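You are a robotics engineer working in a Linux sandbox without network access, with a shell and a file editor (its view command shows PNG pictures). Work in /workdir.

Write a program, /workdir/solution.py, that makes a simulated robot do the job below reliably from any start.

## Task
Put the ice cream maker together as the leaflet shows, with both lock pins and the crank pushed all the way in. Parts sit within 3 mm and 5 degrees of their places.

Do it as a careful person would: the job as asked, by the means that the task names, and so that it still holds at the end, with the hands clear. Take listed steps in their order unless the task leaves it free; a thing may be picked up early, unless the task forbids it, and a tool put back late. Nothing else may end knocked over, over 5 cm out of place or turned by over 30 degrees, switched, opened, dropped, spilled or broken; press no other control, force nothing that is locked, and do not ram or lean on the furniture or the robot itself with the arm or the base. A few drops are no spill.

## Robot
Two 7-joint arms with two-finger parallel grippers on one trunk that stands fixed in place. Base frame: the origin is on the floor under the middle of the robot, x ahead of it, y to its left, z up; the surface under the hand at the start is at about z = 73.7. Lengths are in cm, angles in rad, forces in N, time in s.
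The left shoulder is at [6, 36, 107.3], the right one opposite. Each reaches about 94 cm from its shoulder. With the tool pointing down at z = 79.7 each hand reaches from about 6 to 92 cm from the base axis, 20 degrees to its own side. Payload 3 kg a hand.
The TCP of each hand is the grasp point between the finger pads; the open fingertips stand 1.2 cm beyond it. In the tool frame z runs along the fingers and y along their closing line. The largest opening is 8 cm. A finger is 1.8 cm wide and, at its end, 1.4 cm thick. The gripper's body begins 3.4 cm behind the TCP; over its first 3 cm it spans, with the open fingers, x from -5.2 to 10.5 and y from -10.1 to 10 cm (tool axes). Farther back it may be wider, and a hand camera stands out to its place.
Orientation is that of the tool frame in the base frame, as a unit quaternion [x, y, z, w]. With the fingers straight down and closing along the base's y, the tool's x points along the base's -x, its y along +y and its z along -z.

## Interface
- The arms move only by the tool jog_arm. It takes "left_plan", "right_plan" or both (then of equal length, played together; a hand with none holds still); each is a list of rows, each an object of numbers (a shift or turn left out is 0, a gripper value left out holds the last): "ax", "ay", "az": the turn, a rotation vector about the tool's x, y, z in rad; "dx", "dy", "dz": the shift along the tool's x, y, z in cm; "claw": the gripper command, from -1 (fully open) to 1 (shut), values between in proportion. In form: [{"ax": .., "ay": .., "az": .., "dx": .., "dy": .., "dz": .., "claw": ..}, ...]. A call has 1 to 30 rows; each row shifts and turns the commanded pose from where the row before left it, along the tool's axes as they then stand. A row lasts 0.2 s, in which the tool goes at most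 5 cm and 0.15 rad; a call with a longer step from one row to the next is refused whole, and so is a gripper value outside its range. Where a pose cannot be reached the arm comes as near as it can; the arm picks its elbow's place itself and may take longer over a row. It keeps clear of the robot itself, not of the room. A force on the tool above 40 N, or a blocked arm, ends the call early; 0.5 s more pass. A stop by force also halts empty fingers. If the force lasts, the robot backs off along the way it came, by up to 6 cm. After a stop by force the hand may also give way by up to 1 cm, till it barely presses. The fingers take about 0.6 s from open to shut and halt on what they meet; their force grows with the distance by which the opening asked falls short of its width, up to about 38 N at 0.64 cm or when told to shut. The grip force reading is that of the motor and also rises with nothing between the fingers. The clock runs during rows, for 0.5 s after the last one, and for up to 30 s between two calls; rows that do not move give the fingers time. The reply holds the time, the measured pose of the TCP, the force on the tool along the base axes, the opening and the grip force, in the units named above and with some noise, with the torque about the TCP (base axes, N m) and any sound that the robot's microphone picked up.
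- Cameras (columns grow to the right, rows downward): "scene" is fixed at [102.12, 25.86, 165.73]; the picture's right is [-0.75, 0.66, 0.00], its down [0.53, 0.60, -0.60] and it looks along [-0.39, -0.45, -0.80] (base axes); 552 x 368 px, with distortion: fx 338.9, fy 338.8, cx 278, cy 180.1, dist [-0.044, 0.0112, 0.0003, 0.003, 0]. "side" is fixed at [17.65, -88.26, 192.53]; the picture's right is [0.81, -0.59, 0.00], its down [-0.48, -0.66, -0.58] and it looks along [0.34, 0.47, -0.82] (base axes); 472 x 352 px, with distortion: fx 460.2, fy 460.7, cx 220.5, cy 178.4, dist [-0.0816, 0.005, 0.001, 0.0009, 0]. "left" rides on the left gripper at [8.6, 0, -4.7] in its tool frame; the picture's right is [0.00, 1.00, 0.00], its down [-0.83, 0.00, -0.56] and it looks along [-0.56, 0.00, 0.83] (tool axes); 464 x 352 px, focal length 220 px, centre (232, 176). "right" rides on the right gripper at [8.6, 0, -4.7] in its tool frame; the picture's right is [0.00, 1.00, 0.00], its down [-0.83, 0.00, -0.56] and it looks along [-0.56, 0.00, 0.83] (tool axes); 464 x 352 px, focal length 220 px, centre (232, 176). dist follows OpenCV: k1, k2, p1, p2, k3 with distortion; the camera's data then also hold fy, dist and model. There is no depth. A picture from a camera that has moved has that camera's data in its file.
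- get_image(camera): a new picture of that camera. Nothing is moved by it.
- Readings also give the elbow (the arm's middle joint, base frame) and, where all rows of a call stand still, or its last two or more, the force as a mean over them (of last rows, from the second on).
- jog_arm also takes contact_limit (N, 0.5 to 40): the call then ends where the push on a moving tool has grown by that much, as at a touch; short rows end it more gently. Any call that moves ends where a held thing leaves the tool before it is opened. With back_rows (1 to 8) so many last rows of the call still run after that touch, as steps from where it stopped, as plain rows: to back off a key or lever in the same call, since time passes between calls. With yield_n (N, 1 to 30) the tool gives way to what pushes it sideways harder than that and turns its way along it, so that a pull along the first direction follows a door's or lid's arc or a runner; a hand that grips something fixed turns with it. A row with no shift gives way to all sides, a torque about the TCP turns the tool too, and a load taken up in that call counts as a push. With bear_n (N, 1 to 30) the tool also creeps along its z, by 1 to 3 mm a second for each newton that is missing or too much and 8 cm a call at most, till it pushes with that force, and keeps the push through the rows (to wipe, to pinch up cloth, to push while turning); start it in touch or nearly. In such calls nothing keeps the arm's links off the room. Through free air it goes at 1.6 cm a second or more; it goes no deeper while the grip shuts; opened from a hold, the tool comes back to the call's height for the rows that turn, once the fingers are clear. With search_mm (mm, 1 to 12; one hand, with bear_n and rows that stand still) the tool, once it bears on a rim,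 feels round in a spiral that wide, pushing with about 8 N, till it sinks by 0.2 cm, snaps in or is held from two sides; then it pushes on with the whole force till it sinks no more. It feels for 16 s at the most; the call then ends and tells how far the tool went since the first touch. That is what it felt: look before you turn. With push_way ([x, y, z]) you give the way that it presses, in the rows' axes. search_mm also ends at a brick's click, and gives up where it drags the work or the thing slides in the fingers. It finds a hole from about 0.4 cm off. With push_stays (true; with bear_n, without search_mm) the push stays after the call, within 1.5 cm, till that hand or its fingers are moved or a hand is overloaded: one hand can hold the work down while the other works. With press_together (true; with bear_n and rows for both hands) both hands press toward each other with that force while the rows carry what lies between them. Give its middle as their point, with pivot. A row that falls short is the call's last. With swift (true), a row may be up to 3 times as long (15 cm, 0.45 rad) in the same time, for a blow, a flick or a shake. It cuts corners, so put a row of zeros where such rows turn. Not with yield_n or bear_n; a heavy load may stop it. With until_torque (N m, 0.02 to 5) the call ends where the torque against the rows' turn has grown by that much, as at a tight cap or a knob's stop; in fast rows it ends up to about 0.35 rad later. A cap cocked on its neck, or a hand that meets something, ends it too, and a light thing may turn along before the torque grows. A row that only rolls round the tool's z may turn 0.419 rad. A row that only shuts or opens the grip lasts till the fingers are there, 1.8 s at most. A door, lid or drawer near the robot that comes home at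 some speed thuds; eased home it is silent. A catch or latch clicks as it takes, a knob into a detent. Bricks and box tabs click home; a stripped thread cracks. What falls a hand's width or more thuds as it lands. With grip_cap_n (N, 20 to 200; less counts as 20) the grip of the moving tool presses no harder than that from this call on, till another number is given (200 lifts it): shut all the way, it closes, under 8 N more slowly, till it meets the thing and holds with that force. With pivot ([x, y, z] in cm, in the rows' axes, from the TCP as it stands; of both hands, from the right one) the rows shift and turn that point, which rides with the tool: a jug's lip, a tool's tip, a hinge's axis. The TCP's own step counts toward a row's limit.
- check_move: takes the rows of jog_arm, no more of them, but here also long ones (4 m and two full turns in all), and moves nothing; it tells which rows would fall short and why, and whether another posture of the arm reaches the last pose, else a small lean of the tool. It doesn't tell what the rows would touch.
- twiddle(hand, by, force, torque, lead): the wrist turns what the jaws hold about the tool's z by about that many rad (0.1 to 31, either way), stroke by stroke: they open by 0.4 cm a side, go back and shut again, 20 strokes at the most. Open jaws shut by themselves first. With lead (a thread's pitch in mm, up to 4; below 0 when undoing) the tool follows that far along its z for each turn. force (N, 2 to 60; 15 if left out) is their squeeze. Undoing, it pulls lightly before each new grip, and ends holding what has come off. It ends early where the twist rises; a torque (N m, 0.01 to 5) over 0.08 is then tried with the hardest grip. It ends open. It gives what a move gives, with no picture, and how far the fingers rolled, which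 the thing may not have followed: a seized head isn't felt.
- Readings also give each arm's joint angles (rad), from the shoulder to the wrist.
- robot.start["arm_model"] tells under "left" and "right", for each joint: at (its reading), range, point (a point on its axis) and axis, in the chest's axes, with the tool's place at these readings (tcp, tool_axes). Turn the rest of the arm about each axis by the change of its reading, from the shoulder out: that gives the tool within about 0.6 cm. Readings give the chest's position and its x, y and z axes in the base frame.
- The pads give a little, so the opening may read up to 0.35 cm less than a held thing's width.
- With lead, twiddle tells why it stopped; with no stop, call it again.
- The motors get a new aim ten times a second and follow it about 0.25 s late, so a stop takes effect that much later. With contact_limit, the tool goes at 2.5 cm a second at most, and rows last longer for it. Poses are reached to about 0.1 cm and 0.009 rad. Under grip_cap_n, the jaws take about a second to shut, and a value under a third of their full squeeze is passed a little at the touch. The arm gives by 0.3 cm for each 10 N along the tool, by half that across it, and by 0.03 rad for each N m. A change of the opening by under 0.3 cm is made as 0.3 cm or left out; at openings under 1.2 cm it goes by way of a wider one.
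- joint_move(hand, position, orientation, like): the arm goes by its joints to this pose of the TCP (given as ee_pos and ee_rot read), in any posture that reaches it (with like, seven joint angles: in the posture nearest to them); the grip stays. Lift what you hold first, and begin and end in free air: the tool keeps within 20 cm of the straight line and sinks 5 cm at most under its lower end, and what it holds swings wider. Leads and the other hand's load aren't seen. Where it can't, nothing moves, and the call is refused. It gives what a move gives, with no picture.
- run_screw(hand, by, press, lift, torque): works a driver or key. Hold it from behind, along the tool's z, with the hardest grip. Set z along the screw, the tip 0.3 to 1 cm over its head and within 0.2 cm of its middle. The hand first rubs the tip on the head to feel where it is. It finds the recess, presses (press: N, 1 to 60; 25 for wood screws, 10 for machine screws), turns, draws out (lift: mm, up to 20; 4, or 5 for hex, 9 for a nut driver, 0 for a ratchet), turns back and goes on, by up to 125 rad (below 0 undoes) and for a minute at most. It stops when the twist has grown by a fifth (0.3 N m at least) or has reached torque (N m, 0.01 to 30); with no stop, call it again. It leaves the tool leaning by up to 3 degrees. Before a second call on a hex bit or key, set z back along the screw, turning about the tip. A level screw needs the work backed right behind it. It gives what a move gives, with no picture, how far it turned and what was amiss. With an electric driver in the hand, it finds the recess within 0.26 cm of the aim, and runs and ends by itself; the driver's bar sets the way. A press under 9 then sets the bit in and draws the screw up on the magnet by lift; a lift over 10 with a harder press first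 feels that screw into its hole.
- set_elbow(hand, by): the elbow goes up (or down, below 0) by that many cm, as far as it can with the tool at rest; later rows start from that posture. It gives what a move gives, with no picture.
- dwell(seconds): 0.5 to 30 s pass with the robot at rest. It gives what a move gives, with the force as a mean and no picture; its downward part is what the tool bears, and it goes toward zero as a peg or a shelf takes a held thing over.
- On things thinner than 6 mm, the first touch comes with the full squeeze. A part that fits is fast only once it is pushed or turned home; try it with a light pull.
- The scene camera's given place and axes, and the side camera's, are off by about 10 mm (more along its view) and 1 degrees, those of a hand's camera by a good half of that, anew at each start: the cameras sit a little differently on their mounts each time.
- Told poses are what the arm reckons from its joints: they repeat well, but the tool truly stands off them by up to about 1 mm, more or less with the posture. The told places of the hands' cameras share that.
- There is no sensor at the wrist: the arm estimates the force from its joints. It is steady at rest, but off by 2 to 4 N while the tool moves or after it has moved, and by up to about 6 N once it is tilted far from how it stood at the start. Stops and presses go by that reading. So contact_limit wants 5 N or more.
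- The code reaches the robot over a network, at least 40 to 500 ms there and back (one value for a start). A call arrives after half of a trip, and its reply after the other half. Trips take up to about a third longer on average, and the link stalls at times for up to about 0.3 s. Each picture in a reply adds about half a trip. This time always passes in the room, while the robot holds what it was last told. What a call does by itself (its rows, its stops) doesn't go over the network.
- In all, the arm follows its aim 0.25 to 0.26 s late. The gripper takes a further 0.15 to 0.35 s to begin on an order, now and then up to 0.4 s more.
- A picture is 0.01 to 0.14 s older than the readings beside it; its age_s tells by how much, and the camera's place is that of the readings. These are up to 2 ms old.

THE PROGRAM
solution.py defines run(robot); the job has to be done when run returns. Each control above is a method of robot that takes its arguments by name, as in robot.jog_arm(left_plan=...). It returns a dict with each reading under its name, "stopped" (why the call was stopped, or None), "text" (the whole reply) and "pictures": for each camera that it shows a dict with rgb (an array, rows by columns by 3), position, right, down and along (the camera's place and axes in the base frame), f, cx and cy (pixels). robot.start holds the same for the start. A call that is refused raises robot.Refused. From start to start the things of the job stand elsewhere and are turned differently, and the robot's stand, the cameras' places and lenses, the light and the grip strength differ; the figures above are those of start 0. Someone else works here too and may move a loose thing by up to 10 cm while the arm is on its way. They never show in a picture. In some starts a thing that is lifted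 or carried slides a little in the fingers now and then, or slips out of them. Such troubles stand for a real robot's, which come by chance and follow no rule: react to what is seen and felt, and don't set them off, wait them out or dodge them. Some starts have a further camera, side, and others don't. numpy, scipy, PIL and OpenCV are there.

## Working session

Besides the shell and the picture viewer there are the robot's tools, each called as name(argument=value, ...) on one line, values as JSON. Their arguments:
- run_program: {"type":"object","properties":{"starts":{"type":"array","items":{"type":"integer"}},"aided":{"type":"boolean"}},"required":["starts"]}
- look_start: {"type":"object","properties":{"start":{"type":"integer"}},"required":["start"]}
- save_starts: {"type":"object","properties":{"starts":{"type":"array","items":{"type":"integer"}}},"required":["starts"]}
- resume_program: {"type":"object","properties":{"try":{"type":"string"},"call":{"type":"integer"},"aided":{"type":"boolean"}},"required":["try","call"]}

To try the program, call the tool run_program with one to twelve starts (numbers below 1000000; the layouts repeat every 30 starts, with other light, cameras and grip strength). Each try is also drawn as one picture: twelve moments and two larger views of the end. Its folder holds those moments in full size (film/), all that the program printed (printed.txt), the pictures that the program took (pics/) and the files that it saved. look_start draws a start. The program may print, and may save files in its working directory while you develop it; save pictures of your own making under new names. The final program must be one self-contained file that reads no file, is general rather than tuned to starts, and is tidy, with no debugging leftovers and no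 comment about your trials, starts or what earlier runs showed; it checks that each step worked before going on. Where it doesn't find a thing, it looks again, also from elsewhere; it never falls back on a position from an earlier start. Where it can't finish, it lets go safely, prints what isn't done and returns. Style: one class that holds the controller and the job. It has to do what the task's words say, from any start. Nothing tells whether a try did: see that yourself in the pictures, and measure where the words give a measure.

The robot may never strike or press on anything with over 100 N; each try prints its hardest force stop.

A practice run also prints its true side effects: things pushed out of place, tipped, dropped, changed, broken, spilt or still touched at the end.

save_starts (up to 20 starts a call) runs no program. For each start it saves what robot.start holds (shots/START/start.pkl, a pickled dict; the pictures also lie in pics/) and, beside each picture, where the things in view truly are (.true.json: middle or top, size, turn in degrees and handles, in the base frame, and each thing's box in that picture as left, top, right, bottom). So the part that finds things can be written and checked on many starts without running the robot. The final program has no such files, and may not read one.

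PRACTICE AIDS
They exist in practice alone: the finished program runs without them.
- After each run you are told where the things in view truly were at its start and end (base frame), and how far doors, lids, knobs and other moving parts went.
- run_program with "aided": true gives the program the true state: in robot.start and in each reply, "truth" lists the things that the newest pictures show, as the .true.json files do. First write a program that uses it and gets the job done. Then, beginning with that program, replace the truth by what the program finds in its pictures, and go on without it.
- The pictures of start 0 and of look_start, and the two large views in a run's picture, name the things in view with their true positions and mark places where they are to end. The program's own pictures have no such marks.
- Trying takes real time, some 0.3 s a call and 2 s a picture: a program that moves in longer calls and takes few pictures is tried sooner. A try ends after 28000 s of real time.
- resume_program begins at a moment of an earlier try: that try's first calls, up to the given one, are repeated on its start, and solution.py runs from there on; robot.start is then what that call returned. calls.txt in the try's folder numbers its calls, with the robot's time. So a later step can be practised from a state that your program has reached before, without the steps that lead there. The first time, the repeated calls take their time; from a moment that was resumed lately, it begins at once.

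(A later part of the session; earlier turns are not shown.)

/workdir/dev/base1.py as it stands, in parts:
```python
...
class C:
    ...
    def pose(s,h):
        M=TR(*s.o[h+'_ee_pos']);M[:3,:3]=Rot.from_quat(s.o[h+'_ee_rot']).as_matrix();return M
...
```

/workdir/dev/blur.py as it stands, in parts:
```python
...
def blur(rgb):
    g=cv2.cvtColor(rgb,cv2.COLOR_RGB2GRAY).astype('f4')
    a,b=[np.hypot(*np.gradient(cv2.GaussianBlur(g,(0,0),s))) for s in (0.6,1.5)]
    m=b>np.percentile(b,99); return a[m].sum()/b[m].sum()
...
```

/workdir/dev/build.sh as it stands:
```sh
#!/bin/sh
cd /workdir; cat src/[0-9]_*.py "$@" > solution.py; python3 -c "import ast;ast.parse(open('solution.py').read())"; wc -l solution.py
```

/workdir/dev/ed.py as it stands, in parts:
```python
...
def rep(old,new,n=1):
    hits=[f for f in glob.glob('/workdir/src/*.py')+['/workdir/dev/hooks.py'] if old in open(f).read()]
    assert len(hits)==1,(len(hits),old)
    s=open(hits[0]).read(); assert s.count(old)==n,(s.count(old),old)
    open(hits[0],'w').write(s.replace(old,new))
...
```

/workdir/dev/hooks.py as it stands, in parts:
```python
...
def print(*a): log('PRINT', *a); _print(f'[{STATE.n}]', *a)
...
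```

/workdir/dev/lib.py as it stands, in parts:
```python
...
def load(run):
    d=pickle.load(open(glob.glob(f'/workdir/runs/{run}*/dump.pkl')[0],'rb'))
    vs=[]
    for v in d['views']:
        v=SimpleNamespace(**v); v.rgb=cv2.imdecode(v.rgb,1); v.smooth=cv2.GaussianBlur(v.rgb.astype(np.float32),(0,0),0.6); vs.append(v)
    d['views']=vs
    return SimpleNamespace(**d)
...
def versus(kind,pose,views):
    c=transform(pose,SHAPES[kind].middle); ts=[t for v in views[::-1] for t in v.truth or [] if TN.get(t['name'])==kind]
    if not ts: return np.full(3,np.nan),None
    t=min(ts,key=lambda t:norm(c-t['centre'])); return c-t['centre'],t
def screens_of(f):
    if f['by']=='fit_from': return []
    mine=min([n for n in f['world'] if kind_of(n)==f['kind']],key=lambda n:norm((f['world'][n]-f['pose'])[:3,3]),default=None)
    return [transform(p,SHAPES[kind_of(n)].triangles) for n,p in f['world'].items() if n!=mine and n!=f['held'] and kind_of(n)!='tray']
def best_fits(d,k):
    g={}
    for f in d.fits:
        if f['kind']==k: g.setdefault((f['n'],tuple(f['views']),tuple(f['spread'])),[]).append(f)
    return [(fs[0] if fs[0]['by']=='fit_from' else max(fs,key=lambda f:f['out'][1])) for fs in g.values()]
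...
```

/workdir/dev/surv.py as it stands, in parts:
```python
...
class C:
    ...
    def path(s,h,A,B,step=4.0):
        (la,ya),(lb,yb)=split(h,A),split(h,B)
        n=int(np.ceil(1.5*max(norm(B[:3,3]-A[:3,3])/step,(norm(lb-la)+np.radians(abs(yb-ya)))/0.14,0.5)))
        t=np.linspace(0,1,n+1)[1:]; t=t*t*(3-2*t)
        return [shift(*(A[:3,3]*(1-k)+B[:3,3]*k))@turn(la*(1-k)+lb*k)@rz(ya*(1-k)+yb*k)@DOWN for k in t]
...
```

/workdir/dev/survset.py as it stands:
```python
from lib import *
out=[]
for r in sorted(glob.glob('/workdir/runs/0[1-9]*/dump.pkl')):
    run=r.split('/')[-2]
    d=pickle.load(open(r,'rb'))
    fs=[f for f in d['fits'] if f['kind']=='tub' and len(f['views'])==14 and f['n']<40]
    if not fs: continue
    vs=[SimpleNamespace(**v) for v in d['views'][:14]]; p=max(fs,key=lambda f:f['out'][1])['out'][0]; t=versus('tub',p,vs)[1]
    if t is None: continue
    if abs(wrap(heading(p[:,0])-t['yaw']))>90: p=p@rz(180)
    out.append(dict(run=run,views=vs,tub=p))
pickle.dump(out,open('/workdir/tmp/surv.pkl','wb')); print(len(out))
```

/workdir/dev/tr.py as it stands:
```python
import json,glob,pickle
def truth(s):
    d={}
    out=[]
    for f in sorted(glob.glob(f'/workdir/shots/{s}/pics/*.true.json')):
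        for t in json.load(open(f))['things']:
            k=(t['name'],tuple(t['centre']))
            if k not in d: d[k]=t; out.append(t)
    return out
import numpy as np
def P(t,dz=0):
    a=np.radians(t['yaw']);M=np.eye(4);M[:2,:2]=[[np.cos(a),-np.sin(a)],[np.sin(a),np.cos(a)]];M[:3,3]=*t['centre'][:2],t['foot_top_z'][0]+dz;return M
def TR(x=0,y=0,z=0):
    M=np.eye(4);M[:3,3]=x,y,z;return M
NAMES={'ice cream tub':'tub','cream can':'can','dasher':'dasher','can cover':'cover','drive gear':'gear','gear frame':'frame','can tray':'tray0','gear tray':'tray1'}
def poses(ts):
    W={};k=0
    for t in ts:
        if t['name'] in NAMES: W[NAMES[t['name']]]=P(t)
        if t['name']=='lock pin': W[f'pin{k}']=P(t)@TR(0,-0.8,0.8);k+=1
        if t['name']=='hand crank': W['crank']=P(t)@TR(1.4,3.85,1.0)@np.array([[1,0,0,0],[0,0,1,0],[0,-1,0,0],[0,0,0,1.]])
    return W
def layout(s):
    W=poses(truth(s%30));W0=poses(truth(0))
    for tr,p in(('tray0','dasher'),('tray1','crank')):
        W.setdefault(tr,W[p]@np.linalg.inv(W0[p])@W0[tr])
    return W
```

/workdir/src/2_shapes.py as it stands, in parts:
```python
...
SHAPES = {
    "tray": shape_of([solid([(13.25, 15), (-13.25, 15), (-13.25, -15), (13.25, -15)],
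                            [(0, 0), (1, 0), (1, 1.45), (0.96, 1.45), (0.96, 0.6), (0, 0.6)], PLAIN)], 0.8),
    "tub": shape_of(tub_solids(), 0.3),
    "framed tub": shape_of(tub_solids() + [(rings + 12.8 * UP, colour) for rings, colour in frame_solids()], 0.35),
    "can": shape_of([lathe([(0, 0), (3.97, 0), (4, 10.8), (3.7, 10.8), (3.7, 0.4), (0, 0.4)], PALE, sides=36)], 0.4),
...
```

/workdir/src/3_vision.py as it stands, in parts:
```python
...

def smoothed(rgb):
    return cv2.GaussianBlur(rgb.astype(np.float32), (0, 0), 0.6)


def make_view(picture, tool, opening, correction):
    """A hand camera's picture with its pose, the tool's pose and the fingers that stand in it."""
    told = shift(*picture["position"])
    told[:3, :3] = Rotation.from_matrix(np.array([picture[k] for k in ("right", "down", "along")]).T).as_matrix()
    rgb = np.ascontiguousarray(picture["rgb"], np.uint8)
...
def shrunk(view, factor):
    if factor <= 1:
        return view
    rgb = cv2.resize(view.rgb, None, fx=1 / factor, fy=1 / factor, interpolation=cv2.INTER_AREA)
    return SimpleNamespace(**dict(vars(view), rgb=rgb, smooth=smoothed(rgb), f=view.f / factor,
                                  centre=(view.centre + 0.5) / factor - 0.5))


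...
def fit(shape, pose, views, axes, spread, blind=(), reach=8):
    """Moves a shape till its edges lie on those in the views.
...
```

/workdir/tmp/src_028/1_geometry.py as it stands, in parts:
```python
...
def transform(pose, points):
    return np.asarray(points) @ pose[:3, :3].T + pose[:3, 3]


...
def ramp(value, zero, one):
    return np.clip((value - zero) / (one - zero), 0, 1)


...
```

```bash
cd /workdir && cat dev/blur.py dev/lib.py dev/shares.py dev/hooks.py; ls runs | tail -20
```

```text
from lib import *
def blur(rgb):
    g=cv2.cvtColor(rgb,cv2.COLOR_RGB2GRAY).astype('f4')
    a,b=[np.hypot(*np.gradient(cv2.GaussianBlur(g,(0,0),s))) for s in (0.6,1.5)]
    m=b>np.percentile(b,99); return a[m].sum()/b[m].sum()
if __name__=='__main__':
  S=pickle.load(open('/workdir/tmp/surv.pkl','rb')); R=[]
  for s in S:
    b=[blur(cv2.imdecode(v.rgb,1)) for v in s['views']]
    R+=[(np.mean(b[:7]),np.std(b[:7]),s['run']+'L'),(np.mean(b[7:]),np.std(b[7:]),s['run']+'R')]
  R.sort(); print([(round(a,3),c[:3]+c[-4:]) for a,b,c in R[:14]]); print(np.percentile([r[0] for r in R],[0,5,10,25,50,75,100]),np.mean([r[1] for r in R]))
import sys,glob,json,pickle,time,os
sys.path.insert(0,'/workdir/dev')
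for _f in sorted(glob.glob('/workdir/src/[0-9]_*.py')): exec(compile(open(_f).read(),_f,'exec'))
import tr
np.set_printoptions(suppress=True,precision=2,linewidth=200)
def loadpic(f):
    c=json.load(open(f.replace('.png','.json'))); c['rgb']=cv2.imread(f)[:,:,::-1].copy(); return c
def runviews(run,h,skip0=False,n=99):
    fs=[f for f in sorted(glob.glob(f'/workdir/runs/{run}/pics/*{h}.png')) if not(skip0 and '/000_' in f)][:n]
    vs=[make_view(loadpic(f),8.0) for f in fs]
    cf=f'/workdir/tmp/cal2_{run}_{h}.pkl'
    if not os.path.exists(cf): pickle.dump(calibrate(vs),open(cf,'wb'))
    C,cloud=pickle.load(open(cf,'rb'))
    for v,f in zip(vs,fs): v.pose=v.told@C; v.name=os.path.basename(f)[:-4]
    return vs,cloud
def overlay(view,items,size=460,margin=12,blind=(),dots=True,gamma=1.3):
    P=[visible_marks(SHAPES[k],p,view.pose[:3,3],np.concatenate([view.blind,*blind]))[0] for k,p in items]
    uv=[project(view,p) for p in P]; a=np.concatenate(uv); a=a[in_picture(view,a,0)]
    if not len(a): return np.zeros((size,size,3),'u1')
    c=(a.min(0)+a.max(0))/2; w=(a.max(0)-a.min(0)).max()+2*margin; s=size/w
    A=np.array([[s,0,size/2-s*c[0]],[0,s,size/2-s*c[1]]])
    im=cv2.warpAffine(np.ascontiguousarray(view.rgb[:,:,::-1]),A,(size,size),flags=cv2.INTER_CUBIC)
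    im=(255*(im/255)**(1/gamma)).astype('u1')
    if dots:
        for u,col in zip(uv,[(255,255,0),(255,0,255),(0,255,255)]*9):
            for p in u@A[:,:2].T+A[:,2]:
                if abs(p).max()<5000: cv2.circle(im,tuple(np.round(p*16).astype(int)),12,col,-1,cv2.LINE_AA,4)
    cv2.putText(im,getattr(view,'name',''),(3,14),0,0.45,(0,255,255),1)
    return im
def sheet(ims,cols,out='/workdir/tmp/a.png'):
    ims=list(ims)
    while len(ims)%cols: ims.append(ims[0]*0)
    cv2.imwrite(out,np.vstack([np.hstack(ims[i:i+cols]) for i in range(0,len(ims),cols)]))
def kind(n): return n.rstrip('01')
def err(A,B):
    return np.r_[A[:3,3]-B[:3,3],np.degrees(rotvec(A@inv(B)))]
def closest(vs,k,p,n,maxd=45):
    m=transform(p,SHAPES[k].middle)
    ok=[v for v in vs if in_picture(v,project(v,transform(p,SHAPES[k].cloud))).mean()>0.9 and project(v,m)[1]<260 and norm(v.pose[:3,3]-m)<maxd]
    ok=sorted(ok,key=lambda v:norm(v.pose[:3,3]-m)); out=[]
    for v in ok:
        if all(norm(v.pose[:3,3]-o.pose[:3,3])>3 for o in out): out.append(v)
    return out[:n]
def logtruth(run):
    return tr.poses(list({(t['name'],tuple(t['centre'])):t for l in pickle.load(open(f'/workdir/runs/{run}/log.pkl','rb')) for t in l['truth']}.values()))
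def load(run):
    d=pickle.load(open(glob.glob(f'/workdir/runs/{run}*/dump.pkl')[0],'rb'))
    vs=[]
    for v in d['views']:
        v=SimpleNamespace(**v); v.rgb=cv2.imdecode(v.rgb,1); v.smooth=cv2.GaussianBlur(v.rgb.astype(np.float32),(0,0),0.6); vs.append(v)
    d['views']=vs
    return SimpleNamespace(**d)
def view_at(d,n): return next(v for v in d.views if int(v.name)>=n)
TN = {'ice cream tub': 'tub', 'cream can': 'can', 'dasher': 'dasher', 'can cover': 'cover', 'drive gear': 'gear', 'gear frame': 'frame', 'can tray': 'tray', 'gear tray': 'tray', 'lock pin': 'pin', 'hand crank': 'crank'}
def versus(kind,pose,views):
    c=transform(pose,SHAPES[kind].middle); ts=[t for v in views[::-1] for t in v.truth or [] if TN.get(t['name'])==kind]
    if not ts: return np.full(3,np.nan),None
    t=min(ts,key=lambda t:norm(c-t['centre'])); return c-t['centre'],t
def screens_of(f):
    if f['by']=='fit_from': return []
    mine=min([n for n in f['world'] if kind_of(n)==f['kind']],key=lambda n:norm((f['world'][n]-f['pose'])[:3,3]),default=None)
    return [transform(p,SHAPES[kind_of(n)].triangles) for n,p in f['world'].items() if n!=mine and n!=f['held'] and kind_of(n)!='tray']
def best_fits(d,k):
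    g={}
    for f in d.fits:
        if f['kind']==k: g.setdefault((f['n'],tuple(f['views']),tuple(f['spread'])),[]).append(f)
    return [(fs[0] if fs[0]['by']=='fit_from' else max(fs,key=lambda f:f['out'][1])) for fs in g.values()]
def replay(d,f,pose=None):
    vs=[d.views[i] for i in f['views']]
    p,s=fit(SHAPES[f['kind']],f['pose'] if pose is None else pose,vs,f['axes'],f['spread'],screens_of(f),f['reach'])
    return p,s,versus(f['kind'],p,vs)[0]
from lib import *
S={}
for f in sorted(sum((glob.glob(f'/workdir/runs/{a}*/dump.pkl') for a in sys.argv[1:]),[])):
    d=pickle.load(open(f,'rb')); V=[SimpleNamespace(**v) for v in d['views']]
    g={}
    for ft in d['fits']:
        if ft['by']=='fit_from' or ft['kind'] in('framed tub','pads'): continue
        e,t=versus(ft['kind'],ft['out'][0],[V[i] for i in ft['views']])
        if t is None: continue
        ok='true' if norm(e)<0.6 else 'false' if norm(e)>1.5 else None
        if ok:
            ctx='survey' if len(ft['views'])>4 else 'seat' if ft['out'][0][2,3]>d['table']+5 or ('tub' in ft['world'] and ft['kind']!='tub' and norm((ft['out'][0]-ft['world']['tub'])[:2,3])<7) else 'near'
            k=(ft['kind'],ctx,ok); g[k+(ft['n'],)]=max(g.get(k+(ft['n'],),0),ft['out'][1])
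    for k,s in g.items(): S.setdefault(k[:3],[]).append((round(float(s),2),f.split('/')[3][-3:]+':'+str(k[3])))
for k in sorted(S):
    v=sorted(S[k],reverse=k[2]=='false'); print(*k,len(v),'median',v[len(v)//2][0],*(f'{a}({b})' for a,b in v[:4]))


# ================= development logging (not part of the final program)
import pickle, time, traceback, sys
np.set_printoptions(suppress=True, precision=2, linewidth=220)
LOG = []; VIEWS = []; FITS = []; STATE = SimpleNamespace(truth=None, n=0, job=None, last={})
TN = {'ice cream tub': 'tub', 'cream can': 'can', 'dasher': 'dasher', 'can cover': 'cover', 'drive gear': 'gear', 'gear frame': 'frame', 'can tray': 'tray', 'gear tray': 'tray', 'lock pin': 'pin', 'hand crank': 'crank'}
def log(*a): LOG.append(f'[{STATE.n}] ' + ' '.join(map(str, a)))
class Spy:
    def __init__(s, r): s.r = r; s.start = r.start; s.Refused = r.Refused
    def __getattr__(s, k):
        def f(**kw):
            o = getattr(s.r, k)(**kw); STATE.n += 1
            STATE.truth = o.get('truth') or STATE.truth
            extra = [l[:260] for l in o['text'].split('\n') if not l.startswith(('left_', 'right_', 'clock', 'chest', 'left joints allow', 'right joints allow', 'every row', 'stops so far'))]
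            if k == 'jog_arm':
                h = 'left' if 'left_plan' in kw else 'right'; rows = kw[h + '_plan']
                who = '>'.join(f.name for f in traceback.extract_stack()[-7:-1] if f.name not in ('play', 'w', 'run', 'install', 'attempt'))
                log('   .', h[0], who, len(rows), 't', o['clock'], np.array(o[h + '_ee_pos']), 'F', np.array(o[h + '_wrist_force']).round(), 'w', o[h + '_grip_width'], o[h + '_grip_force'], 'j', round(o[h + '_joint angles'][2], 1),
                    {a: b for a, b in kw.items() if 'plan' not in a} or '', f"Fo {np.round(o[OTHER[h] + '_wrist_force'])} {o[OTHER[h] + '_ee_pos']}" if 'push' in who and 'aim' not in who and '>brace' not in who else '', ('!! ' + ' | '.join(extra)) if extra else '')
            elif k == 'joint_move': log('UNWIND', kw['hand'], STATE.job.readings[kw['hand'] + '_joint angles'], o[kw['hand'] + '_joint angles'], extra)
            elif k != 'get_image' and extra: log('   .', k, extra)
            return o
        return f
_mv = make_view
def make_view(*a):
    v = _mv(*a); v.id = len(VIEWS); v.truth = STATE.truth; v.name = str(STATE.n); VIEWS.append(v)
    if STATE.job.poses.get('pin 2') is not None:
        for o in VIEWS[:-14]: pack(o)
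    return v
def pack(v):
    if v.smooth is not None: v.smooth = None; v.blind = v.blind.astype('f4'); v.rgb = cv2.imencode('.png', v.rgb)[1]
def versus(kind, pose, truth):
    kind = kind.split()[-1]; c = transform(pose, SHAPES[kind].middle); ts = [t for t in truth or [] if TN.get(t['name']) == kind]
    if not ts: return f'at {c}'
    t = min(ts, key=lambda t: norm(c - t['centre']))
    return f"err {c - t['centre']} yaw {wrap(heading(pose[:, 0]) - t['yaw']):.1f} tilt {between(pose[:3, 2], UP):.1f}/{t['tilt']}"
_fit = fit
def fit(shape, pose, views, axes, spread, blind=(), reach=8):
    r = _fit(shape, pose, views, axes, spread, blind, reach); k = next((k for k in SHAPES if SHAPES[k] is shape), 'pads')
    FITS.append(dict(n=STATE.n, kind=k, pose=pose, views=[v.id for v in views], axes=axes, spread=spread, reach=reach, out=r, world=dict(STATE.job.poses), held=STATE.job.held and STATE.job.held.name, by='fit_from' if any(f.name == 'see_held' for f in traceback.extract_stack()) else 'refit')); return r
def hook(name, after=None, before=None):
    f = getattr(Assembler, name)
    def w(s, *a, **kw):
        n = len(FITS)
        if before: log(before(s, *a))
        r = f(s, *a, **kw)
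        if after: log(after(s, r, FITS[n:], *a))
        return r
    setattr(Assembler, name, w)
def fits_line(fs):
    if not fs: return 'no candidates'
    b = max(fs, key=lambda f: f['out'][1])
    return f"{b['kind']} n={len(fs)} v={len(b['views'])} share {b['out'][1]:.2f} moved {norm((b['out'][0] - b['pose'])[:3, 3]):.2f} " + versus(b['kind'], b['out'][0], sum([VIEWS[i].truth or [] for i in b['views'][::-1]], []))
hook('refit', lambda s, r, fs, *a: f"  refit {'ok' if r else 'FAIL'} " + fits_line(fs))
hook('see_held', lambda s, r, fs, *a: '  held ' + fits_line(fs) + f' inhand {s.held.pose[:3, 3]} short {s.short_by(s.held.name):.1f} askew {between((s.tool(s.held.hand) @ s.held.pose)[:3, :3] @ STEPS[s.held.name].way, s.way_in(s.held.name)):.0f}')
hook('choose_grip', lambda s, r, fs, n, h: f'  grip {n} {h} ' + ('None' if r is None else f'{r.pose[:3, 3]} lean {np.degrees(s.posture(h, s.poses[n] @ r.pose)[0]).round()} roll {s.posture(h, s.poses[n] @ r.pose)[2]:.0f} strain {s.strain(h, s.poses[n] @ r.pose):.1f}'))
hook('slide_tub', before=lambda s, g: f'SLIDE {s.poses["tub"][:2, 3]} {heading(s.poses["tub"][:, 0]):.0f} -> {g[:2, 3]} {heading(g[:, 0]):.0f} {s.station_costs(g[None])[0].round(1)}')
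hook('hand_over', lambda s, r, fs: f'HANDOVER {r}', lambda s: 'HANDOVER')
hook('set_down', before=lambda s: 'SETDOWN')
SNAPS = {}
def snap(s): SNAPS[STATE.n] = pickle.dumps({k: v for k, v in vars(s).items() if k not in ('robot', 'readings') and not callable(v)} | {'readings': {k: v for k, v in s.readings.items() if k != 'pictures'}})
hook('attempt', before=lambda s, n: snap(s) or f'ATTEMPT {n} t={s.readings["clock"]}')
hook('choose_seat', before=lambda s: snap(s) or '  SEAT')
hook('release', before=lambda s, *a: f'  release short {s.short_by(s.held.name):.2f}')
hook('inspect', lambda s, r, fs, n, h: f'INSPECT {n} {r} {np.array(s.seat_error(n))} {(inv(STEPS[n].seat) @ inv(s.poses["tub"]) @ s.poses[n])[:3, 3]}')
_print = print
def print(*a): log('PRINT', *a); _print(f'[{STATE.n}]', *a)
def verdict(robot):
    ts = robot.get_image(camera='scene').get('truth')
    if not ts: return
    tub = next(t for t in ts if t['name'] == 'ice cream tub'); T = inv(shift(*tub['centre']) @ rz(tub['yaw']))
    _print('END ' + '; '.join(f"{TN[t['name']][:3]} {transform(T, t['centre']).round(1)} {t['tilt']}" for t in ts if TN.get(t['name'], 'tub') not in ('tub', 'tray')).replace('  ', ' ').replace('[ ', '['))
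def begin(robot): return Assembler(robot)
def work(job): job.run()
def run(robot):
    job = STATE.job = begin(Spy(robot)); t = time.process_time()
    try: work(job); verdict(robot)
    except Exception: log(traceback.format_exc()); _print(traceback.format_exc()[-100:])
    finally:
        _print('cpu', round(time.process_time() - t), 'pics', len(VIEWS), 'done', len(job.done), 'MB', __import__('resource').getrusage(0).ru_maxrss // 1024)
        open('log.txt', 'w').write('\n'.join(LOG) + '\n')
        for v in VIEWS: pack(v)
        pickle.dump(dict(views=[vars(v) for v in VIEWS], fits=FITS, clutter=job.clutter, table=job.table, snaps=SNAPS), open('dump.pkl', 'wb'))
028_start235
029_start230
030_start230
031_start228
032_start240
032_start241
032_start242
032_start243
032_start244
032_start246
032_start247
032_start248
033_start249
033_start250
033_start251
033_start252
033_start253
033_start254
033_start255
033_start256
```

```bash
cd /workdir && grep -E "ATTEMPT|SLIDE|INSPECT|PRINT|SETDOWN|HANDOVER|grip |refit|held " runs/033_start256/log.txt | cut -c1-170 | sed -n 1,200p | tail -75
```

```text
[298]   refit FAIL frame n=1 v=1 share 0.26 moved 0.03 err [ 0.05  0.09 -0.07] yaw -0.0 tilt 1.8/2
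[298] PRINT frame: the frame is no longer where it was
[307]   refit FAIL tub n=1 v=2 share 0.27 moved 0.06 err [-0.02 -0.04 -0.12] yaw -179.4 tilt 0.0/0
[307]   refit ok tub n=6 v=2 share 0.32 moved 0.12 err [ 0.02  0.02 -0.03] yaw -0.5 tilt 0.0/0
[311]   refit ok tub n=1 v=2 share 0.26 moved 0.04 err [-0.01  0.04 -0.  ] yaw 179.6 tilt 0.0/0
[311] ATTEMPT frame t=754.3
[315]   refit FAIL frame n=1 v=2 share 0.31 moved 0.08 err [ 0.1   0.03 -0.07] yaw 0.7 tilt 2.2/2
[315]   refit FAIL frame n=32 v=2 share 0.30 moved 0.11 err [ 0.12  0.03 -0.07] yaw 0.3 tilt 2.0/2
[333]   refit ok frame n=32 v=10 share 0.36 moved 0.16 err [ 0.14  0.04 -0.06] yaw 0.4 tilt 2.5/2
[337]   refit ok frame n=1 v=2 share 0.30 moved 0.09 err [ 0.17  0.03 -0.08] yaw -0.4 tilt 2.2/2
[338]   grip frame right [0.  0.  3.4] lean [ 8. -9.  0.] roll -10 strain 1.2
[341]   refit ok frame n=1 v=1 share 0.36 moved 0.13 err [ 0.06  0.08 -0.09] yaw 0.7 tilt 2.1/2
[343]   refit FAIL frame n=1 v=1 share 0.26 moved 0.05 err [ 0.07  0.06 -0.05] yaw 0.2 tilt 2.4/2
[343] PRINT frame: the frame is no longer where it was
[352]   refit FAIL tub n=1 v=2 share 0.27 moved 0.20 err [-0.03 -0.02 -0.19] yaw -179.2 tilt 0.0/0
[352]   refit ok tub n=6 v=2 share 0.31 moved 0.11 err [ 0.01  0.04 -0.06] yaw -0.5 tilt 0.0/0
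[356]   refit ok tub n=1 v=2 share 0.25 moved 0.06 err [-0.01  0.04 -0.  ] yaw 179.5 tilt 0.0/0
[356] ATTEMPT frame t=891.5
[360]   refit FAIL frame n=1 v=2 share 0.31 moved 0.03 err [ 0.12  0.04 -0.11] yaw 0.8 tilt 2.4/2
[360]   refit FAIL frame n=32 v=2 share 0.32 moved 0.12 err [ 0.13  0.04 -0.12] yaw 0.6 tilt 2.1/2
[379]   refit ok frame n=32 v=10 share 0.36 moved 0.16 err [ 0.15  0.05 -0.07] yaw 0.5 tilt 2.5/2
[383]   refit ok frame n=1 v=2 share 0.31 moved 0.08 err [ 0.14  0.03 -0.14] yaw 0.8 tilt 1.9/2
[384]   grip frame right [0.  0.  3.4] lean [ 9. -8.  0.] roll -9 strain 1.4
[387]   refit ok frame n=1 v=1 share 0.38 moved 0.09 err [ 0.09  0.11 -0.15] yaw 0.8 tilt 1.9/2
[389]   refit FAIL frame n=1 v=1 share 0.26 moved 0.10 err [ 0.05  0.08 -0.06] yaw 0.2 tilt 1.9/2
[389] PRINT frame: the frame is no longer where it was
[398]   refit FAIL tub n=1 v=2 share 0.27 moved 0.22 err [-0.04  0.02 -0.22] yaw -179.3 tilt 0.0/0
[398]   refit ok tub n=6 v=2 share 0.32 moved 0.07 err [-0.01  0.07 -0.1 ] yaw -0.6 tilt 0.0/0
[402]   refit ok tub n=1 v=2 share 0.26 moved 0.13 err [-0.04 -0.01 -0.2 ] yaw -178.8 tilt 0.0/0
[402] ATTEMPT frame t=1030.6
[406]   refit FAIL frame n=1 v=2 share 0.32 moved 0.06 err [ 0.11  0.04 -0.12] yaw 1.0 tilt 2.1/2
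[406]   refit FAIL frame n=32 v=2 share 0.32 moved 0.05 err [ 0.11  0.04 -0.11] yaw 0.9 tilt 1.8/2
[424]   refit ok frame n=32 v=10 share 0.37 moved 0.16 err [ 0.11  0.05 -0.02] yaw 0.8 tilt 2.6/2
[428]   refit ok frame n=1 v=2 share 0.31 moved 0.08 err [ 0.08  0.03 -0.05] yaw 0.5 tilt 1.8/2
[429]   grip frame right [0.  0.  3.4] lean [ 9. -8.  0.] roll -9 strain 1.3
[432]   refit ok frame n=1 v=1 share 0.36 moved 0.07 err [ 0.05  0.1  -0.06] yaw 0.6 tilt 1.7/2
[434]   refit FAIL frame n=1 v=1 share 0.25 moved 0.05 err [ 0.08  0.07 -0.04] yaw -0.2 tilt 1.7/2
[434] PRINT frame: the frame is no longer where it was
[443]   refit FAIL tub n=1 v=2 share 0.27 moved 0.02 err [-0.03 -0.03 -0.2 ] yaw -179.2 tilt 0.0/0
[443]   refit ok tub n=6 v=2 share 0.32 moved 0.10 err [ 0.02  0.02 -0.05] yaw -0.5 tilt 0.0/0
[447]   refit ok tub n=1 v=2 share 0.25 moved 0.08 err [-0.03  0.04  0.  ] yaw 179.5 tilt 0.0/0
[447] ATTEMPT frame t=1166.8
[451]   refit FAIL frame n=1 v=2 share 0.30 moved 0.08 err [ 0.12  0.05 -0.08] yaw 0.1 tilt 2.1/2
[451]   refit FAIL frame n=32 v=2 share 0.29 moved 0.13 err [ 0.14  0.05 -0.09] yaw -0.2 tilt 1.8/2
[469]   refit ok frame n=32 v=10 share 0.36 moved 0.15 err [ 0.11  0.05 -0.01] yaw 0.3 tilt 2.4/2
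[473]   refit ok frame n=1 v=2 share 0.30 moved 0.10 err [ 0.11  0.04 -0.1 ] yaw 0.6 tilt 1.9/2
[474]   grip frame right [0.  0.  3.4] lean [ 9. -8.  0.] roll -9 strain 1.3
[477]   refit ok frame n=1 v=1 share 0.38 moved 0.04 err [ 0.09  0.07 -0.12] yaw 0.7 tilt 1.8/2
[479]   refit FAIL frame n=1 v=1 share 0.25 moved 0.09 err [ 0.03  0.11 -0.08] yaw 0.2 tilt 1.9/2
[479] PRINT frame: the frame is no longer where it was
[488]   refit FAIL tub n=1 v=2 share 0.25 moved 0.04 err [0.   0.02 0.01] yaw 179.6 tilt 0.0/0
[488]   refit ok tub n=6 v=2 share 0.31 moved 0.12 err [ 0.01  0.04 -0.04] yaw -0.5 tilt 0.0/0
[492]   refit ok tub n=1 v=2 share 0.25 moved 0.03 err [-0.01  0.05 -0.02] yaw 179.5 tilt 0.0/0
[492] ATTEMPT frame t=1302.9
[496]   refit FAIL frame n=1 v=2 share 0.31 moved 0.04 err [ 0.13  0.04 -0.14] yaw 0.8 tilt 2.1/2
[496]   refit FAIL frame n=32 v=2 share 0.31 moved 0.12 err [ 0.13  0.04 -0.14] yaw 0.7 tilt 1.9/2
[514]   refit ok frame n=32 v=10 share 0.36 moved 0.16 err [ 0.13  0.04 -0.03] yaw 0.7 tilt 2.6/2
[518]   refit ok frame n=1 v=2 share 0.30 moved 0.07 err [ 0.09  0.05 -0.05] yaw 0.6 tilt 1.9/2
[519]   grip frame right [0.  0.  3.4] lean [ 9. -8.  0.] roll -9 strain 1.4
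[522]   refit ok frame n=1 v=1 share 0.38 moved 0.07 err [ 0.04  0.09 -0.08] yaw 0.6 tilt 1.8/2
[524]   refit FAIL frame n=1 v=1 share 0.26 moved 0.04 err [ 0.07  0.11 -0.04] yaw 0.3 tilt 1.8/2
[524] PRINT frame: the frame is no longer where it was
[533]   refit FAIL tub n=1 v=2 share 0.27 moved 0.19 err [-0.03  0.01 -0.2 ] yaw -179.3 tilt 0.0/0
[533]   refit ok tub n=6 v=2 share 0.31 moved 0.08 err [ 0.01  0.07 -0.08] yaw -0.5 tilt 0.0/0
[537]   refit ok tub n=1 v=2 share 0.26 moved 0.08 err [-0.01  0.04 -0.  ] yaw 179.5 tilt 0.0/0
[537] ATTEMPT frame t=1439.8
[541]   refit FAIL frame n=1 v=2 share 0.32 moved 0.12 err [ 0.13  0.05 -0.11] yaw 0.7 tilt 2.0/2
[541]   refit FAIL frame n=32 v=2 share 0.32 moved 0.14 err [ 0.14  0.05 -0.11] yaw 0.6 tilt 1.8/2
[560]   refit ok frame n=32 v=10 share 0.37 moved 0.17 err [ 0.14  0.06 -0.05] yaw 0.7 tilt 2.5/2
[564]   refit ok frame n=1 v=2 share 0.31 moved 0.07 err [ 0.13  0.04 -0.11] yaw 0.6 tilt 2.0/2
[565]   grip frame right [0.  0.  3.4] lean [ 9. -8.  0.] roll -9 strain 1.4
[568]   refit ok frame n=1 v=1 share 0.38 moved 0.08 err [ 0.09  0.11 -0.12] yaw 0.7 tilt 1.9/2
[570]   refit FAIL frame n=1 v=1 share 0.26 moved 0.06 err [ 0.04  0.11 -0.08] yaw 0.1 tilt 1.9/2
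[570] PRINT frame: the frame is no longer where it was
[570] PRINT Stopped: the frame could not be fitted. Not done: frame, pin 1, pin 2, crank
```

```bash
cd /workdir/dev && python3 blur.py && cat > sharp.py <<'E'
from lib import *
import blur as B
def sm(rgb,k):
    a,b=(cv2.GaussianBlur(rgb.astype(np.float32),(0,0),s) for s in (0.6,1.5)); return a+k*(a-b)
d=load(sys.argv[1])
import lib
for kind in ('frame','tub','can','gear','dasher','cover','pin','crank'):
    fs=[f for f in d.fits if f['kind']==kind and len(f['views'])<3 and f['by']=='refit']
    T=[f for f in best_fits(d,kind) if len(f['views'])<3 and f['by']=='refit' and norm(versus(kind,f['out'][0],[d.views[i] for i in f['views']])[0])<0.6][:8]
    F=sorted([f for f in fs if norm(versus(kind,f['out'][0],[d.views[i] for i in f['views']])[0])>1.5],key=lambda f:-f['out'][1])[:4]
    for tag,L in (('true',T),('false',F)):
      for f in L:
        out=[]
        for k in (0,0.7,1.5,2.5):
            vs=[]
            for i in f['views']:
                v=d.views[i]; m=transform(f['pose'],SHAPES[kind].middle)
                v=shrunk(v,SHAPES[kind].grain*v.f/norm(v.pose[:3,3]-m)); v=SimpleNamespace(**dict(vars(v),smooth=sm(v.rgb,k))); vs.append(v)
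            p,s=fit(SHAPES[kind],f['pose'],vs,f['axes'],f['spread'],screens_of(f),f['reach'])
            out.append(f'{s:.2f}/{norm(versus(kind,p,vs)[0]):.2f}')
        print(kind,tag,f['n'],[round(B.blur(v.rgb),2) for v in vs],*out)
E
python3 sharp.py 033_start256
```

```text
[(np.float32(1.378), '014126R'), (np.float32(1.378), '012126R'), (np.float32(1.407), '015186L'), (np.float32(1.409), '016186L'), (np.float32(1.414), '032248L'), (np.float32(1.421), '033256R'), (np.float32(1.435), '033253R'), (np.float32(1.439), '024193L'), (np.float32(1.441), '033249L'), (np.float32(1.442), '028232L'), (np.float32(1.442), '027232L'), (np.float32(1.465), '033252R'), (np.float32(1.475), '014151R'), (np.float32(1.48), '014158L')]
[1.38 1.44 1.49 1.55 1.62 1.67 1.83] 0.031519994
frame true 225 [np.float32(1.41), np.float32(1.38)] 0.32/0.13 0.40/0.13 0.44/0.16 0.45/0.16
frame true 225 [np.float32(1.41), np.float32(1.38)] 0.32/0.14 0.40/0.17 0.44/0.17 0.45/0.19
frame true 247 [np.float32(1.43), np.float32(1.44)] 0.31/0.16 0.37/0.17 0.42/0.18 0.43/0.18
frame true 251 [np.float32(1.39)] 0.39/0.17 0.42/0.17 0.44/0.17 0.45/0.19
frame true 253 [np.float32(1.38)] 0.26/0.23 0.30/0.22 0.36/0.13 0.39/0.14
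frame true 270 [np.float32(1.44), np.float32(1.38)] 0.32/0.16 0.39/0.17 0.44/0.17 0.46/0.17
frame true 270 [np.float32(1.44), np.float32(1.38)] 0.32/0.16 0.39/0.17 0.44/0.17 0.46/0.17
frame true 292 [np.float32(1.43), np.float32(1.38)] 0.31/0.14 0.37/0.13 0.43/0.13 0.44/0.13
frame false 225 [np.float32(1.41), np.float32(1.38)] 0.19/1.80 0.21/1.15 0.22/1.71 0.24/1.65
frame false 406 [np.float32(1.42), np.float32(1.38)] 0.19/1.61 0.20/1.39 0.22/1.81 0.23/1.63
frame false 270 [np.float32(1.44), np.float32(1.38)] 0.19/1.83 0.19/1.86 0.22/1.89 0.23/1.77
frame false 270 [np.float32(1.44), np.float32(1.38)] 0.18/1.54 0.20/1.41 0.25/0.98 0.27/0.78
tub true 37 [np.float32(1.65)] 0.42/0.40 0.45/0.41 0.44/0.47 0.40/0.47
tub true 39 [np.float32(1.63)] 0.34/0.35 0.40/0.29 0.41/0.28 0.43/0.28
tub true 50 [np.float32(1.67), np.float32(1.66)] 0.22/0.15 0.28/0.60 0.29/0.55 0.29/0.57
tub true 50 [np.float32(1.67), np.float32(1.66)] 0.42/0.08 0.44/0.09 0.45/0.08 0.46/0.09
tub true 54 [np.float32(1.64), np.float32(1.61)] 0.38/0.07 0.41/0.07 0.43/0.04 0.43/0.04
tub true 75 [np.float32(1.63), np.float32(1.64)] 0.36/0.04 0.37/0.17 0.42/0.02 0.41/0.02
tub true 87 [np.float32(1.7), np.float32(1.7)] 0.40/0.03 0.43/0.07 0.44/0.10 0.44/0.12
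tub true 116 [np.float32(1.74), np.float32(1.71)] 0.45/0.42 0.47/0.40 0.48/0.42 0.48/0.40
tub false 50 [np.float32(1.67), np.float32(1.66)] 0.26/16.73 0.28/16.71 0.28/16.71 0.29/16.71
tub false 488 [np.float32(1.37), np.float32(1.37)] 0.17/16.74 0.18/16.73 0.18/16.75 0.19/16.75
tub false 262 [np.float32(1.35), np.float32(1.37)] 0.17/16.73 0.19/16.74 0.19/16.74 0.20/16.74
tub false 307 [np.float32(1.36), np.float32(1.37)] 0.17/16.73 0.18/16.73 0.19/16.71 0.20/16.74
can true 58 [np.float32(1.7), np.float32(1.75)] 0.68/0.04 0.69/0.04 0.69/0.04 0.69/0.04
can true 62 [np.float32(1.73)] 0.74/0.06 0.74/0.06 0.74/0.06 0.73/0.05
can true 64 [np.float32(1.68)] 0.66/0.06 0.65/0.06 0.66/0.05 0.67/0.07
can true 91 [np.float32(1.71), np.float32(1.74)] 0.71/0.08 0.70/0.08 0.70/0.10 0.70/0.11
can true 95 [np.float32(1.7), np.float32(1.71)] 0.73/0.08 0.72/0.08 0.70/0.08 0.71/0.08
can false 91 [np.float32(1.71), np.float32(1.74)] 0.26/5.97 0.26/5.82 0.29/6.01 0.30/5.96
can false 91 [np.float32(1.71), np.float32(1.74)] 0.22/3.67 0.24/3.69 0.25/3.80 0.25/3.79
can false 91 [np.float32(1.71), np.float32(1.74)] 0.18/18.34 0.20/18.51 0.27/19.03 0.26/19.27
can false 91 [np.float32(1.71), np.float32(1.74)] 0.18/20.15 0.20/19.33 0.23/19.02 0.25/19.07
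gear true 190 [np.float32(1.65), np.float32(1.69)] 0.58/0.15 0.56/0.15 0.55/0.14 0.54/0.14
gear true 194 [np.float32(1.69)] 0.56/0.09 0.52/0.09 0.50/0.09 0.48/0.09
gear true 196 [np.float32(1.68)] 0.43/0.14 0.46/0.13 0.47/0.13 0.47/0.13
gear true 220 [np.float32(1.68), np.float32(1.67)] 0.40/0.17 0.43/0.17 0.44/0.18 0.43/0.19
dasher true 99 [np.float32(1.68), np.float32(1.69)] 0.62/0.10 0.64/0.11 0.65/0.11 0.66/0.11
dasher true 103 [np.float32(1.73)] 0.60/0.09 0.64/0.09 0.66/0.09 0.67/0.09
dasher true 105 [np.float32(1.71)] 0.65/0.05 0.68/0.05 0.69/0.06 0.70/0.06
dasher true 128 [np.float32(1.71), np.float32(1.74)] 0.46/0.05 0.49/0.06 0.49/0.07 0.49/0.07
cover true 132 [np.float32(1.65), np.float32(1.68)] 0.67/0.13 0.68/0.12 0.68/0.20 0.69/0.23
cover true 136 [np.float32(1.71)] 0.65/0.12 0.69/0.29 0.72/0.29 0.73/0.29
cover true 151 [np.float32(1.66), np.float32(1.67)] 0.70/0.31 0.71/0.40 0.72/0.44 0.72/0.58
cover true 155 [np.float32(1.64), np.float32(1.67)] 0.67/0.17 0.69/0.21 0.71/0.29 0.72/0.31
cover true 159 [np.float32(1.7)] 0.68/0.26 0.70/0.29 0.72/0.30 0.73/0.31
cover true 161 [np.float32(1.59)] 0.64/0.12 0.66/0.12 0.67/0.12 0.67/0.12
cover true 186 [np.float32(1.64), np.float32(1.61)] 0.66/0.08 0.66/0.15 0.67/0.17 0.69/0.25
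cover false 151 [np.float32(1.66), np.float32(1.67)] 0.15/9.81 0.16/9.59 0.18/9.21 0.19/10.18
cover false 151 [np.float32(1.66), np.float32(1.67)] 0.14/15.45 0.16/15.38 0.18/14.86 0.19/14.86
cover false 151 [np.float32(1.66), np.float32(1.67)] 0.13/13.40 0.15/13.54 0.16/13.56 0.17/13.55
cover false 151 [np.float32(1.66), np.float32(1.67)] 0.10/18.91 0.12/18.92 0.13/18.23 0.15/18.61
```

```bash
cd /workdir && cat dev/ed.py dev/heldtest.py dev/surv.py dev/survset.py | head -90; cat src/1_geometry.py
```

```text
import glob
def rep(old,new,n=1):
    hits=[f for f in glob.glob('/workdir/src/*.py')+['/workdir/dev/hooks.py'] if old in open(f).read()]
    assert len(hits)==1,(len(hits),old)
    s=open(hits[0]).read(); assert s.count(old)==n,(s.count(old),old)
    open(hits[0],'w').write(s.replace(old,new))
def method(name,new):
    """replace a whole method of the class"""
    import re
    f='/workdir/src/5_job.py'; s=open(f).read()
    m=re.search(r'^    def %s\(.*?(?=^    def |^    # ---|^\ndef )'%name,s,re.S|re.M); assert m,name
    open(f,'w').write(s[:m.start()]+(new.strip('\n')+'\n\n' if new.strip() else '')+s[m.end():])
from lib import *
S=pickle.load(open('/workdir/tmp/held.pkl','rb')); kinds=sys.argv[1].split(','); kick=float(sys.argv[2]) if len(sys.argv)>2 else 0
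def tilt(k,p):
    return min(between(p[:3,1],UP),between(-p[:3,1],UP)) if k=='crank' else between(p[:3,2],UP)
rng=np.random.default_rng(1); ims=[]
for k in kinds:
    E=[];bad=[];t=time.time()
    for seq in S:
        if seq[0]["kind"]!=k or seq[0]["run"]=="017_start197": continue
        j=Assembler.__new__(Assembler); j.held=SimpleNamespace(name=k,hand='left',pose=seq[0]['start'],share=0.6,width=4.1 if k=='frame' else seq[0]['w'])
        for i,s in enumerate(seq):
            v=SimpleNamespace(**vars(s['view'])); v.smooth=smoothed(v.rgb); j.picture=lambda h:v; j.opening=lambda h:s['w']
            if kick and i==1: j.held.pose=shift(*rng.normal(0,kick*np.array([0.3,0.03,0.4])))@turn(np.radians(rng.normal(0,kick*np.array([1,7,2]))))@j.held.pose
            j.see_held(); p=v.tool@j.held.pose
            e,tt=versus(k,p,[v]); eo,_=versus(k,s['old'][0],[v])
            if tt is None or norm(eo)>4: continue
            E.append([norm(eo),norm(e),abs(tilt(k,s['old'][0])-tt['tilt']),abs(tilt(k,p)-tt['tilt']),s['old'][1],j.held.share])
            if norm(e)>0.45 or E[-1][3]>4 and k!='pin':
                bad.append(f"{s['run'][:3]}/{s['run'][-3:]}:{s['n']} {norm(e):.2f} {E[-1][3]:.0f} s{j.held.share:.2f}")
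                v.blind=s['view'].blind; v.name=bad[-1]; ims.append(overlay(v,[(k,p)],size=340))
    E=np.array(E); print(k,len(E),'med',np.median(E,0),'p95',np.percentile(E[:,:4],95,0),'>.45',(E[:,:2]>0.45).sum(0),f'{time.time()-t:.0f}s',bad[:10],flush=True)
if ims: sheet(ims[::max(1,len(ims)//8)][:8],4)
import pickle
import numpy as np
from numpy.linalg import inv, norm
from scipy.spatial.transform import Rotation
np.set_printoptions(suppress=True,precision=3,linewidth=200)

def shift(x=0.0, y=0.0, z=0.0):
    pose = np.eye(4); pose[:3, 3] = x, y, z; return pose
def turn(vector):
    pose = np.eye(4); pose[:3, :3] = Rotation.from_rotvec(vector).as_matrix(); return pose
def rx(a): return turn([np.radians(a), 0, 0])
def ry(a): return turn([0, np.radians(a), 0])
def rz(a): return turn([0, 0, np.radians(a)])
def rotvec(p): return Rotation.from_matrix(p[:3, :3]).as_rotvec()
def wrap(a): return (a+180)%360-180
def heading(v): return np.degrees(np.arctan2(v[1],v[0]))
DOWN=ry(180)
SIDE={'left':1,'right':-1}
MOUNT=shift(8.6,0,-4.7)@ry(-34.28)@rz(90)
def split(hand,pose):
    z=pose[:3,2]; axis=np.cross([0,0,-1.],z); lean=axis/max(norm(axis),1e-9)*np.arctan2(norm(axis),-z[2])
    mid=heading(pose[:2,3]-[6,36*SIDE[hand]])-45*SIDE[hand]
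    return lean, mid+wrap(heading(-(turn(-lean)@pose)[:3,0])-mid)
class C:
    def __init__(s,robot): s.r=robot; s.o=robot.start; s.log=[]
    def tool(s,h):
        M=shift(*s.o[h+'_ee_pos']);M[:3,:3]=Rotation.from_quat(s.o[h+'_ee_rot']).as_matrix();return M
    def path(s,h,A,B,step=4.0):
        (la,ya),(lb,yb)=split(h,A),split(h,B)
        n=int(np.ceil(1.5*max(norm(B[:3,3]-A[:3,3])/step,(norm(lb-la)+np.radians(abs(yb-ya)))/0.14,0.5)))
        t=np.linspace(0,1,n+1)[1:]; t=t*t*(3-2*t)
        return [shift(*(A[:3,3]*(1-k)+B[:3,3]*k))@turn(la*(1-k)+lb*k)@rz(ya*(1-k)+yb*k)@DOWN for k in t]
    def rows(s,A,path):
        rows=[]
        for B in path:
            D=inv(A)@B; rows.append(dict(zip(('dx','dy','dz','ax','ay','az'),map(float,[*D[:3,3],*rotvec(D)])))); A=B
        return rows
    def move(s,h,B,step=4.8,**kw):
        A=s.tool(h); rows=s.rows(A,s.path(h,A,B,step))
        for i in range(0,len(rows),30):
            s.o=s.r.jog_arm(**{h+'_plan':rows[i:i+30]},**kw)
            if s.o['stopped']: break
        M=s.tool(h)
        extra=[l for l in s.o['text'].split('\n') if not l.startswith(('left_','right_','clock','chest','left joints allow','right joints allow'))]
        print(h[0],'t',s.o['clock'],M[:3,3],'err',(M[:3,3]-B[:3,3]).round(2),rotvec(inv(B)@M).round(3),s.o[h+'_joint angles'],s.o['stopped'] or '',[e[:200] for e in extra] or '')
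    def pic(s,h):
        o=s.r.get_image(camera=h); s.log.append(dict(hand=h,pic=o['pictures'][h],truth=o.get('truth'),width=s.o[h+'_grip_width'],tool=s.tool(h)))
def view(target,yaw,slant,dist,roll=0):
    return shift(*target)@rz(yaw)@ry(180-slant)@rz(90+roll)@shift(z=-dist)@inv(MOUNT)
def run(robot):
    c=C(robot)
    park=lambda h: shift(38,42*SIDE[h],112)@DOWN
    for h in SIDE:
        A=c.tool(h)
        c.move(h,park(h))
    for h,s in SIDE.items():
"""Puts the hand-cranked ice cream maker together with two arms and their hand cameras.

Lengths are in cm, angles in degrees unless they are rotation vectors, and poses are 4 x 4 matrices.
"""
from contextlib import suppress
from itertools import combinations, product
from types import SimpleNamespace

import cv2
import numpy as np
from numpy.linalg import inv, norm
from scipy.cluster.hierarchy import fclusterdata
from scipy.ndimage import gaussian_filter1d, maximum_filter
from scipy.optimize import least_squares
from scipy.spatial import ConvexHull, cKDTree
from scipy.spatial.transform import Rotation


# ---------------------------------------------------------------- poses

def shift(x=0.0, y=0.0, z=0.0):
    pose = np.eye(4)
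    pose[:3, 3] = x, y, z
    return pose


def turn(vector):
    pose = np.eye(4)
    pose[:3, :3] = cv2.Rodrigues(np.array(vector, float))[0]
    return pose


def rx(angle):
    return turn([np.radians(angle), 0, 0])


def ry(angle):
    return turn([0, np.radians(angle), 0])


def rz(angle):
    return turn([0, 0, np.radians(angle)])


def rotvec(pose):
    return Rotation.from_matrix(pose[:3, :3]).as_rotvec()


def transform(pose, points):
    return np.asarray(points) @ pose[:3, :3].T + pose[:3, 3]


def unit(vectors):
    return vectors / np.maximum(norm(vectors, axis=-1, keepdims=True), 1e-9)


def wrap(angle):
    return (angle + 180) % 360 - 180


def heading(vector):
    return np.degrees(np.arctan2(vector[1], vector[0]))


def between(a, b):
    return np.degrees(np.arctan2(norm(np.cross(a, b)), np.dot(a, b)))


def ramp(value, zero, one):
    return np.clip((value - zero) / (one - zero), 0, 1)


SAME = np.eye(4)
DOWN = ry(180)
UP = np.array([0.0, 0.0, 1.0])
```

```bash
cd /workdir && cat > tmp/e.py <<'E'
import sys; sys.path.insert(0,'dev')
from ed import *
rep('''def smoothed(rgb):
    return cv2.GaussianBlur(rgb.astype(np.float32), (0, 0), 0.6)
''','''def smoothed(rgb):
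    """A picture with its grain evened out and, if the lens is soft, its edges steepened."""
    fine, coarse = (cv2.GaussianBlur(rgb.astype(np.float32), (0, 0), sigma) for sigma in (0.6, 1.5))
    steep, gentle = (np.hypot(*np.gradient(cv2.cvtColor(image, cv2.COLOR_RGB2GRAY))) for image in (fine, coarse))
    edges = gentle >= np.percentile(gentle, 99)
    sharpness = steep[edges].sum() / (gentle[edges].sum() + 1)
    return (fine + 1.5 * float(ramp(sharpness, 1.58, 1.36)) * (fine - coarse)).clip(0)
''')
E
python3 tmp/e.py && sed -i 's/v.smooth=cv2.GaussianBlur(v.rgb.astype(np.float32),(0,0),0.6)/v.smooth=smoothed(v.rgb)/' dev/lib.py && sh dev/build.sh dev/hooks.py && cd dev && python3 -c "
from lib import *
d=load('033_start256'); v=d.views[20]; t=time.time(); s=smoothed(v.rgb); print(time.time()-t,s.dtype,s.min(),s.max())"
```

```text
1548 solution.py
0.0049479007720947266 float32 0.0007214819 221.33243
```

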